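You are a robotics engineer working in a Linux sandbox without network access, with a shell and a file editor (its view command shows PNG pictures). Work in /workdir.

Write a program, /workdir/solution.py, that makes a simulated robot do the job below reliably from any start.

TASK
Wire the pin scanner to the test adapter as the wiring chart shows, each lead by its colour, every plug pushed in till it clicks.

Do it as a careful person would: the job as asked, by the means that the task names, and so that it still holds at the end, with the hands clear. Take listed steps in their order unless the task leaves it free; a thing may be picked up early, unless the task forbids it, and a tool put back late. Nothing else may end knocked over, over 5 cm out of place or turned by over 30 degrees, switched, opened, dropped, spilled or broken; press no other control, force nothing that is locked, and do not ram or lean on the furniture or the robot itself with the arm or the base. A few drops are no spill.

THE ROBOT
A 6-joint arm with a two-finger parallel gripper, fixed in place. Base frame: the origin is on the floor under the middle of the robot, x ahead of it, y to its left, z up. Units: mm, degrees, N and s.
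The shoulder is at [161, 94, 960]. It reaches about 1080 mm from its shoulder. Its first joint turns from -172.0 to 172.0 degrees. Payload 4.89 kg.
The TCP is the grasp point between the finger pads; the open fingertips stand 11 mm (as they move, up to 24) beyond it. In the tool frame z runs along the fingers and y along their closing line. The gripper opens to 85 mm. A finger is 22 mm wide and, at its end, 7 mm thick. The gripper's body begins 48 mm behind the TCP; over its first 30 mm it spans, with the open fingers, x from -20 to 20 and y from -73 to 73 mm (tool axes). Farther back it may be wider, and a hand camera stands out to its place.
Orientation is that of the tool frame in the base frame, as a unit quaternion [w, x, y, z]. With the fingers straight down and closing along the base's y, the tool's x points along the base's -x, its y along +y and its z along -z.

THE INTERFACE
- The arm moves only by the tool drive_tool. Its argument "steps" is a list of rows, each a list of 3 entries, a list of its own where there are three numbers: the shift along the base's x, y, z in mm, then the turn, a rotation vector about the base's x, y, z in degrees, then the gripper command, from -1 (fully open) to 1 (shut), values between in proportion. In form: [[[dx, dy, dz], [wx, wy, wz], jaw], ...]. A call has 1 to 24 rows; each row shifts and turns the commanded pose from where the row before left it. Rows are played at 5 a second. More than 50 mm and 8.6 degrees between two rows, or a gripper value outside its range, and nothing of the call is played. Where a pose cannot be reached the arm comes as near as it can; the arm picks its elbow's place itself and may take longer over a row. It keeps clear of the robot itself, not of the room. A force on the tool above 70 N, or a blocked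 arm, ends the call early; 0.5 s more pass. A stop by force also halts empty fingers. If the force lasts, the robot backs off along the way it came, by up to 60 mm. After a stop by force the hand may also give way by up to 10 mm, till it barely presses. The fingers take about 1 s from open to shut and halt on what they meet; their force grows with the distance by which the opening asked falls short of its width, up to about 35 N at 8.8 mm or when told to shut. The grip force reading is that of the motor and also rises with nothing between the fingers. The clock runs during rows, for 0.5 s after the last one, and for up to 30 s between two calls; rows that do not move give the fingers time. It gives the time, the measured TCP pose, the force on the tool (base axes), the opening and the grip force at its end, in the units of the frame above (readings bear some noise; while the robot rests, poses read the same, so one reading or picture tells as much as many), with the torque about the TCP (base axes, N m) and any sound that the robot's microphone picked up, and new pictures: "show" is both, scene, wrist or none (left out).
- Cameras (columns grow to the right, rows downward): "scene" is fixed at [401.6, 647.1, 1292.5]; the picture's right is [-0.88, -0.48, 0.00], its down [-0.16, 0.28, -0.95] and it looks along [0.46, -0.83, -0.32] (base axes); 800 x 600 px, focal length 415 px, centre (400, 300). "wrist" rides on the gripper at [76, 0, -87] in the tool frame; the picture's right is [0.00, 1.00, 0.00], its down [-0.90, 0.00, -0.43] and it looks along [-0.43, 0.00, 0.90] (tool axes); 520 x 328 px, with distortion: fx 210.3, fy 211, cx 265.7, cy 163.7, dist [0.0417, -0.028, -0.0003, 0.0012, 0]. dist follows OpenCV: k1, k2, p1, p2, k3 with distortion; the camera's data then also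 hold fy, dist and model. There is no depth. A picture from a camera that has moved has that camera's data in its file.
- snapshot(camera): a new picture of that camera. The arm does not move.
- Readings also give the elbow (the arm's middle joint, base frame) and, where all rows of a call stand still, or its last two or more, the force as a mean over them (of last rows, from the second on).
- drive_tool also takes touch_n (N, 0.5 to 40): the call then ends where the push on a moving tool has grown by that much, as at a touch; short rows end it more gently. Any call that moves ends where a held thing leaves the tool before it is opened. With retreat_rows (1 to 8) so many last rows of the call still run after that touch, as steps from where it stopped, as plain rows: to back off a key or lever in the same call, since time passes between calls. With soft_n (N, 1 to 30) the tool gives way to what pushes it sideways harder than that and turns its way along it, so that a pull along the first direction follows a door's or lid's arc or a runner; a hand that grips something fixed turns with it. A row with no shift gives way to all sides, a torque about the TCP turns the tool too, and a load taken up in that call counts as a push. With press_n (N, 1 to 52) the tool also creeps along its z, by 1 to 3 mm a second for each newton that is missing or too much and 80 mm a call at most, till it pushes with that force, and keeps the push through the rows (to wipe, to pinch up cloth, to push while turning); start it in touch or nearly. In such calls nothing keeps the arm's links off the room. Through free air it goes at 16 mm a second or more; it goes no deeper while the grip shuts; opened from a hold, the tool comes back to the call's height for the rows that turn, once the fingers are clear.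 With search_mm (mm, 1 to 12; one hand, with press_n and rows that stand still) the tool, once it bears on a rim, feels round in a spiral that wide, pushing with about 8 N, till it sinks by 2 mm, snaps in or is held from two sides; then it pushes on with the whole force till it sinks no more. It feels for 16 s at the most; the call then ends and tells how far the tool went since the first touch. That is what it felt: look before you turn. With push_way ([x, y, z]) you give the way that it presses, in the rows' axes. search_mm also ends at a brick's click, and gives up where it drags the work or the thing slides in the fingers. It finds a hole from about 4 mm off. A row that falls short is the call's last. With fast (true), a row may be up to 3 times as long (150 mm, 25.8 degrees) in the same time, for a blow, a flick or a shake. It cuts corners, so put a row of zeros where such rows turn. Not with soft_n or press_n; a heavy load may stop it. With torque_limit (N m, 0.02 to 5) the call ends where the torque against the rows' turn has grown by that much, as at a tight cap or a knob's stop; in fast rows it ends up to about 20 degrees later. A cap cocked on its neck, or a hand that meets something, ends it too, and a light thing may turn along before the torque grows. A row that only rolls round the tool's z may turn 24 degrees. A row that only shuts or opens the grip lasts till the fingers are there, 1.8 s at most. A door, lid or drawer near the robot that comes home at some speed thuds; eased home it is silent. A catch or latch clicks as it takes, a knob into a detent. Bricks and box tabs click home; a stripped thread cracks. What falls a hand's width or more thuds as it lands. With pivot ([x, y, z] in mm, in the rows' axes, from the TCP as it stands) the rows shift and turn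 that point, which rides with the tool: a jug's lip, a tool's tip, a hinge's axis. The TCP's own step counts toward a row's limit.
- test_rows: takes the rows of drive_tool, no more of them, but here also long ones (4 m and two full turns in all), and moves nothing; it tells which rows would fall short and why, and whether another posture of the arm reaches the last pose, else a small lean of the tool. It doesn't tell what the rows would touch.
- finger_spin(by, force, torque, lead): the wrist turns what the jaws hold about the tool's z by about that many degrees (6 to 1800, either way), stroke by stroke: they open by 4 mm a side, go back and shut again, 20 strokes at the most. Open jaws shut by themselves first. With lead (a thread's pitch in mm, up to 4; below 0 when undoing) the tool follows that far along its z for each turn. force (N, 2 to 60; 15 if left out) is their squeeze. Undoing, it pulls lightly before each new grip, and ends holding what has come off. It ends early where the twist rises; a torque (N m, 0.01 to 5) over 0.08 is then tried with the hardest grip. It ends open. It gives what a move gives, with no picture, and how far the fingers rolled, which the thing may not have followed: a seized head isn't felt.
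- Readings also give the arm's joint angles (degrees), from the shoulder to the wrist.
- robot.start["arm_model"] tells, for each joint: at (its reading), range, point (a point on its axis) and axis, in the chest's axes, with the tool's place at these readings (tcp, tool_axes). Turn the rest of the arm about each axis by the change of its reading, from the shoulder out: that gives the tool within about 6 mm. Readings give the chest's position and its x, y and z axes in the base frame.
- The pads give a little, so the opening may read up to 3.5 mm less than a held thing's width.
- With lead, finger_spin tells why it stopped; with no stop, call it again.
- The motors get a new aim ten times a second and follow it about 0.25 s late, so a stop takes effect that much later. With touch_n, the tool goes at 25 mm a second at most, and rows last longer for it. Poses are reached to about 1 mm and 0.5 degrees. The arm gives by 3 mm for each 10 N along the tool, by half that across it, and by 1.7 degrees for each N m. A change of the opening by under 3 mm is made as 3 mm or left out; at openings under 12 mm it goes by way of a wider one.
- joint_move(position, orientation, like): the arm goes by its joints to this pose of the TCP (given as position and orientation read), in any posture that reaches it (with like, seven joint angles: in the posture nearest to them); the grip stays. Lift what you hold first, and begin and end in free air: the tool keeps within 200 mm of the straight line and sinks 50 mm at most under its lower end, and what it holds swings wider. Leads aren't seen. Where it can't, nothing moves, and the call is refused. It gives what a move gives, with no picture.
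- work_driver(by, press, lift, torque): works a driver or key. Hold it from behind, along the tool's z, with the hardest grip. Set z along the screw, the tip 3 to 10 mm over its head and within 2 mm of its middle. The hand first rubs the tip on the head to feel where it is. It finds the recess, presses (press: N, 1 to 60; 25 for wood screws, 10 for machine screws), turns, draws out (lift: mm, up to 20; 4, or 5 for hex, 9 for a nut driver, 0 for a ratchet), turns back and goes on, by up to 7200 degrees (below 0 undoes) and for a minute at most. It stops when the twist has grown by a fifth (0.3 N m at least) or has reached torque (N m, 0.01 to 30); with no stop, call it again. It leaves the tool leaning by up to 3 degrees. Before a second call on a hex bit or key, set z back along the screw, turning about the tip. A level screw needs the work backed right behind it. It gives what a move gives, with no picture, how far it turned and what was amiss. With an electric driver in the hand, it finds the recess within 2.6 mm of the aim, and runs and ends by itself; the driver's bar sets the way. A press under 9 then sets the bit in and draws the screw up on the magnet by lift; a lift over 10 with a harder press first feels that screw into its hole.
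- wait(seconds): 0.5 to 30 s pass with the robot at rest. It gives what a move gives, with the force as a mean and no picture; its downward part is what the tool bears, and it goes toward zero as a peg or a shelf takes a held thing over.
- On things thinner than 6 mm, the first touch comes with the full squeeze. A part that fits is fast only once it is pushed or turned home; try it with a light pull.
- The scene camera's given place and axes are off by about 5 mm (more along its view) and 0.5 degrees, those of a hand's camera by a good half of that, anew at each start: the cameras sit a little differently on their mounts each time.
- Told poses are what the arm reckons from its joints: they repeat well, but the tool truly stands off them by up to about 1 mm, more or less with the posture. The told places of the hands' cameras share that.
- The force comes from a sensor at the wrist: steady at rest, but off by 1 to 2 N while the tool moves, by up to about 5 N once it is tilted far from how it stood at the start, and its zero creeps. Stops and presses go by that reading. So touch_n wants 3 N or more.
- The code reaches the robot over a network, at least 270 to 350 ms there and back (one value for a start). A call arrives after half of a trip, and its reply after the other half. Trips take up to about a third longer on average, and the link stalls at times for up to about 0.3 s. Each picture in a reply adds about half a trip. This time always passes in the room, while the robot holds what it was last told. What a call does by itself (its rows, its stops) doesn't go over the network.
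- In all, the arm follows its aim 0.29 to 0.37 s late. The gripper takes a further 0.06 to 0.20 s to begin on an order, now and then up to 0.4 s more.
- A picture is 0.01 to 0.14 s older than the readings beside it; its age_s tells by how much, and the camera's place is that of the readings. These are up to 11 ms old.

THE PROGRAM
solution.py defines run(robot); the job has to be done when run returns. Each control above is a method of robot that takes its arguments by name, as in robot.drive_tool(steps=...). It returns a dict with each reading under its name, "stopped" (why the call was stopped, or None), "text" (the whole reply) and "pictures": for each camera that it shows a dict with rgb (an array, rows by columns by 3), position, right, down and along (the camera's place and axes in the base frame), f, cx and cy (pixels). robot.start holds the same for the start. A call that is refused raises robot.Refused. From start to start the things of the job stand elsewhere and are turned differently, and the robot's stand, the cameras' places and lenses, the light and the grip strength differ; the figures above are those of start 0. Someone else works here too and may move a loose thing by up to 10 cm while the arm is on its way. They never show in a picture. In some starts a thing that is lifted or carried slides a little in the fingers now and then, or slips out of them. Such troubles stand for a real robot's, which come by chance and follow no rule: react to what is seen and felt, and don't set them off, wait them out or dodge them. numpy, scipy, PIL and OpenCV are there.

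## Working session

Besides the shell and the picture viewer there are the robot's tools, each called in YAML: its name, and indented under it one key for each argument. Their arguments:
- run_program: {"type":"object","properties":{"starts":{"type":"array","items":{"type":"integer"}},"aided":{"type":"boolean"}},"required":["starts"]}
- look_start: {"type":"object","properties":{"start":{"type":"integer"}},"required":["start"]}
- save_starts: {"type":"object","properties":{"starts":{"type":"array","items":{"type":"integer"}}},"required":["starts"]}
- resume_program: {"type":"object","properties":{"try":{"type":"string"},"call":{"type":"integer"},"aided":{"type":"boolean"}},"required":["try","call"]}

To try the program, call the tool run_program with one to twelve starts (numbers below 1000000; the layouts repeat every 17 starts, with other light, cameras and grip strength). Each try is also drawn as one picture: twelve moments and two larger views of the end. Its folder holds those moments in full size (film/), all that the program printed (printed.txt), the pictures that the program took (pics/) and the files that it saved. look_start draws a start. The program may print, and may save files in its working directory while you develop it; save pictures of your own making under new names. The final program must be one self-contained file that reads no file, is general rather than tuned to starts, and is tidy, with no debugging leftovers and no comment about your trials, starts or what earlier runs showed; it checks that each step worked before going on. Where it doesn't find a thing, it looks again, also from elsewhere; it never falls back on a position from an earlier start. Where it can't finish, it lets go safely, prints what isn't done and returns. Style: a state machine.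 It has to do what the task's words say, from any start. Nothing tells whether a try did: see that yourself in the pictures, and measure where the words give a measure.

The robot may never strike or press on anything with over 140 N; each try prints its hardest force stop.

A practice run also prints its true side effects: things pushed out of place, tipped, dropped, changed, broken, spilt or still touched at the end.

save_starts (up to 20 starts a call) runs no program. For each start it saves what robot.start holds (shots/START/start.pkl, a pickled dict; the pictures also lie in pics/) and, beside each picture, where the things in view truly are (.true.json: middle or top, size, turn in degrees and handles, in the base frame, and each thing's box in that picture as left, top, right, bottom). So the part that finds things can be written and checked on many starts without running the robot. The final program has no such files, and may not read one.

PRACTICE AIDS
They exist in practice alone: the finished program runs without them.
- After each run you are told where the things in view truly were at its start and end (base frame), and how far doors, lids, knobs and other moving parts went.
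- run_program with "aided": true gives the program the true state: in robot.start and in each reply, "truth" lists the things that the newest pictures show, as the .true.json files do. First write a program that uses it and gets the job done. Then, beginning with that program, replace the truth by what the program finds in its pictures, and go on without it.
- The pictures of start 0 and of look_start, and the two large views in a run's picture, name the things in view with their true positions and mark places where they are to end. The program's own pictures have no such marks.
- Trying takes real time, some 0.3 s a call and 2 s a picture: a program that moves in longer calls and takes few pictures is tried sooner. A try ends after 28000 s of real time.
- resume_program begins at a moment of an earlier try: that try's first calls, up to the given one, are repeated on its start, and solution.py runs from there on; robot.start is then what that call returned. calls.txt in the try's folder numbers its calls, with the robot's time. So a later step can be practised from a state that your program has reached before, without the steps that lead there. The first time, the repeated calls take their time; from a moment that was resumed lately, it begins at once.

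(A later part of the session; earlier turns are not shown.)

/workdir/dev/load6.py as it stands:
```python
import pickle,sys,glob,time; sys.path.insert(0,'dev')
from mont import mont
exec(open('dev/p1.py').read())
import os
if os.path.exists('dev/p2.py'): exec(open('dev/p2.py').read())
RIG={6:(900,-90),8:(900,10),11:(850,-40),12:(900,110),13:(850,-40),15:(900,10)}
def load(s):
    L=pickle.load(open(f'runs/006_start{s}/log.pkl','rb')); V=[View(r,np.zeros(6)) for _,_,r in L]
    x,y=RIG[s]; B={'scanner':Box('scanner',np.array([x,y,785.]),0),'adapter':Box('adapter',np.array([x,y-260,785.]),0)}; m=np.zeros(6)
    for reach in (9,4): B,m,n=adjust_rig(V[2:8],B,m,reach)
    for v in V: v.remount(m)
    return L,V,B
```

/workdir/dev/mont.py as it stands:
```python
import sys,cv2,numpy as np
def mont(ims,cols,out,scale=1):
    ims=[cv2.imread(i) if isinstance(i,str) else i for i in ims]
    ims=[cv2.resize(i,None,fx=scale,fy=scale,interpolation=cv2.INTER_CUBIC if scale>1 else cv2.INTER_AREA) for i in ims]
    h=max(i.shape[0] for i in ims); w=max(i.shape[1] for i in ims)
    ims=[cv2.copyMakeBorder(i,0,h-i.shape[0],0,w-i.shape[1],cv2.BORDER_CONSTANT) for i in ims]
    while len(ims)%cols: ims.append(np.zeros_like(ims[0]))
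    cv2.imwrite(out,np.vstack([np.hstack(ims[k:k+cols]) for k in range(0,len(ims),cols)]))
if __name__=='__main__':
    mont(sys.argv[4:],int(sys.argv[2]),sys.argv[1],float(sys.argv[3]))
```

```bash
cd /workdir; ls shots v runs/005_start1 runs/005_start1/pics runs/006_start6/pics; python3 dev/t5.py; cat shots/0/pics/*wrist*.true.json | head -c 2500
```

```text
runs/005_start1:
calls.txt
film
film.png
log.pkl
pics
printed.txt
solution.py

runs/005_start1/pics:
000_scene.json
000_scene.png
000_wrist.json
000_wrist.png
001_wrist.json
001_wrist.png
002_wrist.json
002_wrist.png
003_wrist.json
003_wrist.png

runs/006_start6/pics:
000_scene.json
000_scene.png
000_wrist.json
000_wrist.png
001_wrist.json
001_wrist.png
002_wrist.json
002_wrist.png
003_wrist.json
003_wrist.png
005_wrist.json
005_wrist.png
006_wrist.json
006_wrist.png
008_wrist.json
008_wrist.png
009_wrist.json
009_wrist.png
011_wrist.json
011_wrist.png
012_wrist.json
012_wrist.png
014_wrist.json
014_wrist.png
015_wrist.json
015_wrist.png

shots:
0
1
10
11
12
13
14
15
16
2
3
4
5
6
7
8
9

v:
a.png
b.png
charts.png
scene0.png
scene12.png
scene16.png
scene4.png
scene8.png
wrist0.png
wrist9.png
6 {'red': {'scanner': 0, 'adapter': 2}, 'blue': {'scanner': 1, 'adapter': 0}, 'yellow': {'scanner': 2, 'adapter': 3}, 'green': {'scanner': 3, 'adapter': 1}}
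 r[-0.1 -0.3 -0.2]p1m0.01 y[0.3 0.2 0.3]p-0m0.02 y[ 0.1 -0.5  0.6]p-0m0.02 g[-0.2  0.7  0.2]p1m0.02 b[0.4 0.  0.8]p1m0.01 b[-0.1  0.7  0.9]p-0m0.02 1.7
8 {'red': {'scanner': 0, 'adapter': 2}, 'blue': {'scanner': 1, 'adapter': 0}, 'yellow': {'scanner': 2, 'adapter': 3}, 'green': {'scanner': 3, 'adapter': 1}}
 r[ 0.6  0.2 -1.1]p0m0.04 r[ 0.2  0.5 -0.9]p-1m0.05 y[ 0.6  0.6 -0.5]p2m0.02 y[ 0.9  1.  -1. ]p2m0.02 g[ 0.9  1.2 -1.1]p0m0.01 g[ 0.4  0.6 -0. ]p0m0.02 b[0.7 1.  0.4]p0m0.01 b[ 0.7  0.9 -0. ]p0m0.02 2.6
11 {'red': {'scanner': 0, 'adapter': 2}, 'blue': {'scanner': 1, 'adapter': 0}, 'yellow': {'scanner': 2, 'adapter': 3}, 'green': {'scanner': 3, 'adapter': 1}}
 r[-0.8 -2.5 -2.2]p-1m0.08 r[-0.2 -0.7 -1.1]p-3m0.08 y[-0.3 -0.4 -1.3]p2m0.01 y[-0.2 -1.  -1.5]p3m0.02 g[ 0.1 -0.2 -0.7]p0m0.01 g[-0.  -0.6 -1.1]p0m0.01 b[ 0.2 -0.9 -0.7]p-0m0.02 b[-0.1 -1.2 -0.5]p0m0.02 3.3
12 {'red': {'scanner': 0, 'adapter': 2}, 'blue': {'scanner': 1, 'adapter': 0}, 'yellow': {'scanner': 2, 'adapter': 3}, 'green': {'scanner': 3, 'adapter': 1}}
 r[ 0.1  0.1 -1.2]p0m0.02 r[ 0.4 -0.6 -1.5]p-1m0.03 y[-0.1 -0.3 -1.4]p0m0.03 y[ 0.2 -0.6 -1.2]p-0m0.04 y[ 37.4 -90.   -1.1]p7m0.12 g[ 0.3  0.7 -0. ]p2m0.04 g[ 0.5  0.6 -0.5]p2m0.05 b[-0.2  0.6 -0.2]p1m0.02 b[-0.6  1.2 -0.5]p1m0.02 5.7
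13 {'red': {'scanner': 0, 'adapter': 2}, 'blue': {'scanner': 1, 'adapter': 0}, 'yellow': {'scanner': 2, 'adapter': 3}, 'green': {'scanner': 3, 'adapter': 1}}
 r[ 0.7  0.3 -0.9]p0m0.01 r[  5.2 -15.8  -0.9]p4m0.08 y[ 0.3 -0.8 -0.8]p-0m0.02 y[ 0.6 -0.3 -0.9]p2m0.03 g[ 0.2  0.6 -0.8]p-0m0.01 g[ 0.1  0.4 -1.5]p1m0.01 b[-0.3 -0.1 -0.7]p1m0.02 b[-0.  -0.2 -0.8]p1m0.02 2.6
15 {'red': {'scanner': 0, 'adapter': 2}, 'blue': {'scanner': 1, 'adapter': 0}, 'yellow': {'scanner': 2, 'adapter': 3}, 'green': {'scanner': 3, 'adapter': 1}}
 r[ 0.2  1.1 -1.7]p1m0.01 r[ 0.6  0.  -1.2]p-3m0.02 y[ 0.3  0.5 -1.5]p2m0.02 y[ 0.4  0.7 -1.4]p3m0.02 g[-0.3  1.6 -0.7]p0m0.01 g[ 0.   1.  -1.3]p2m0.03 b[ 0.5  1.2 -1.3]p1m0.02 b[-0.1  0.7 -1.5]p1m0.04 2.7
{"time_s": 0.0, "things": [{"name": "red lead", "centre": [723.0, -420.0, 743.0], "corners": [[753.0, -301.0, 747.0], [681.0, -304.0, 747.0], [702.0, -511.0, 742.0], [755.0, -505.0, 742.0]], "top_z": 747.0, "box": [171, 183, 279, 218]}, {"name": "red plug", "centre": [680.0, -280.0, 747.0], "size": [14.0, 14.0, 52.0], "yaw": 162.0, "tilt": 90, "foot_top_z": [740.0, 754.0], "box": [279, 180, 306, 188]}, {"name": "red plug", "centre": [752.0, -276.0, 747.0], "size": [14.0, 14.0, 52.0], "yaw": 42.0, "tilt": 90, "foot_top_z": [740.0, 754.0], "box": [279, 211, 304, 218]}, {"name": "blue lead", "centre": [839.0, 87.0, 743.0], "corners": [[836.0, 183.0, 742.0], [782.0, -21.0, 747.0], [852.0, -35.0, 747.0], [883.0, 173.0, 742.0]], "top_z": 747.0, "box": [415, 226, 498, 264]}, {"name": "blue plug", "centre": [777.0, -45.0, 747.0], "size": [14.0, 14.0, 52.0], "yaw": -5.0, "tilt": 90, "foot_top_z": [740.0, 754.0], "box": [390, 220, 416, 230]}, {"name": "blue plug", "centre": [848.0, -59.0, 747.0], "size": [14.0, 14.0, 52.0], "yaw": 157.0, "tilt": 90, "foot_top_z":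 [740.0, 754.0]}, {"name": "yellow lead", "centre": [813.0, -384.0, 743.0], "corners": [[786.0, -263.0, 747.0], [781.0, -472.0, 742.0], [834.0, -478.0, 742.0], [858.0, -269.0, 747.0]], "top_z": 747.0, "box": [193, 219, 296, 253]}, {"name": "yellow plug", "centre": [788.0, -239.0, 747.0], "size": [14.0, 14.0, 52.0], "yaw": 10.0, "tilt": 90, "foot_top_z": [740.0, 754.0], "box": [296, 224, 321, 232]}, {"name": "yellow plug", "centre": [860.0, -245.0, 747.0], "size": [14.0, 14.0, 52.0], "yaw": 8.0, "tilt": 90, "foot_top_z": [740.0, 754.0], "box": [292, 249, 315, 256]}, {"name": "green lead", "centre": [668.0, -20.0, 743.0], "corners": [[669.0, 79.0, 742.0], [626.0, 65.0, 742.0], [659.0, -143.0, 747.0], [729.0, -127.0, 747.0]], "top_z": 747.0, "box": [368, 152, 492, 206]}, {"name": "green plug", "centre": [665.0, -167.0, 747.0], "size": [14.0, 14.0, 52.0], "yaw": 29.0, "tilt": 90, "foot_top_z": [740.0, 754.0], "box": [338, 172, 368, 182]}, {"name": "green plug", "centre": [734.0, -151.0, 747.0], "size": [14.0, 14.0, 52.0], "yaw": -172.0, "tilt": 90, "foot_top_z": [740.0, 754.0]}]}
```

View /workdir/start0/pics/000_scene.png

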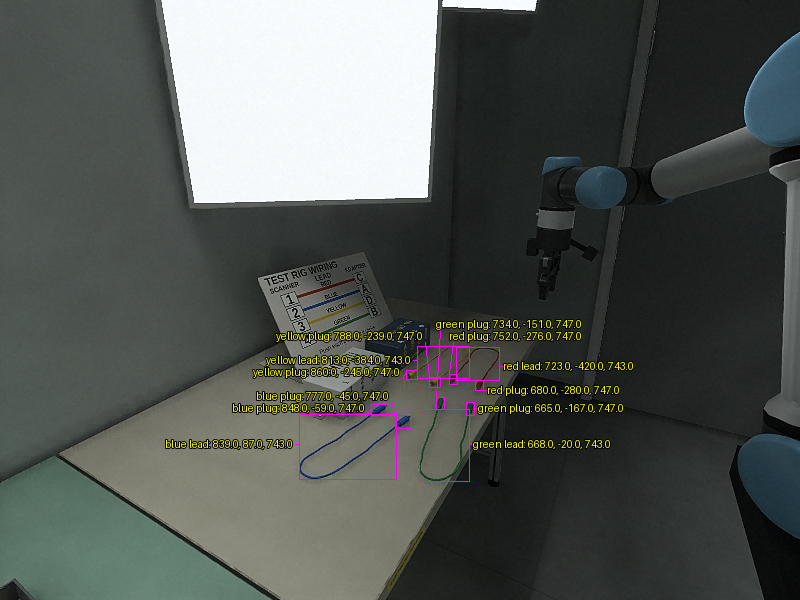

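```bash
cd /workdir; python3 - <<'E'
import sys; sys.path.insert(0,'dev')
from mont import mont
import cv2
ims=[]
for s in (1,2,3,4,5,6,7,8,9,12,14,16):
    im=cv2.imread(f'runs/005_start{s}/pics/003_wrist.png'); cv2.putText(im,str(s),(5,25),0,1,(255,0,255),2); ims.append(im)
mont(ims,3,'v/b.png')
E
```

```text
[ WARN:0@0.013] global loadsave.cpp:275 findDecoder imread_('runs/005_start2/pics/003_wrist.png'): can't open/read file: check file path/integrity
[ WARN:0@0.013] global loadsave.cpp:275 findDecoder imread_('runs/005_start3/pics/003_wrist.png'): can't open/read file: check file path/integrity
[ WARN:0@0.013] global loadsave.cpp:275 findDecoder imread_('runs/005_start4/pics/003_wrist.png'): can't open/read file: check file path/integrity
[ WARN:0@0.013] global loadsave.cpp:275 findDecoder imread_('runs/005_start5/pics/003_wrist.png'): can't open/read file: check file path/integrity
[ WARN:0@0.013] global loadsave.cpp:275 findDecoder imread_('runs/005_start6/pics/003_wrist.png'): can't open/read file: check file path/integrity
[ WARN:0@0.013] global loadsave.cpp:275 findDecoder imread_('runs/005_start7/pics/003_wrist.png'): can't open/read file: check file path/integrity
[ WARN:0@0.019] global loadsave.cpp:275 findDecoder imread_('runs/005_start9/pics/003_wrist.png'): can't open/read file: check file path/integrity
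[ WARN:0@0.019] global loadsave.cpp:275 findDecoder imread_('runs/005_start12/pics/003_wrist.png'): can't open/read file: check file path/integrity
[ WARN:0@0.020] global loadsave.cpp:275 findDecoder imread_('runs/005_start14/pics/003_wrist.png'): can't open/read file: check file path/integrity
[ WARN:0@0.020] global loadsave.cpp:275 findDecoder imread_('runs/005_start16/pics/003_wrist.png'): can't open/read file: check file path/integrity
Traceback (most recent call last):
  File "<stdin>", line 7, in <module>
  File "/workdir/dev/mont.py", line 4, in mont
    ims=[cv2.resize(i,None,fx=scale,fy=scale,interpolation=cv2.INTER_CUBIC if scale>1 else cv2.INTER_AREA) for i in ims]
         ~~~~~~~~~~^^^^^^^^^^^^^^^^^^^^^^^^^^^^^^^^^^^^^^^^^^^^^^^^^^^^^^^^^^^^^^^^^^^^^^^^^^^^^^^^^^^^^^^
cv2.error: OpenCV(4.12.0) /io/opencv/modules/imgproc/src/resize.cpp:4208: error: (-215:Assertion failed) !ssize.empty() in function 'resize'
```

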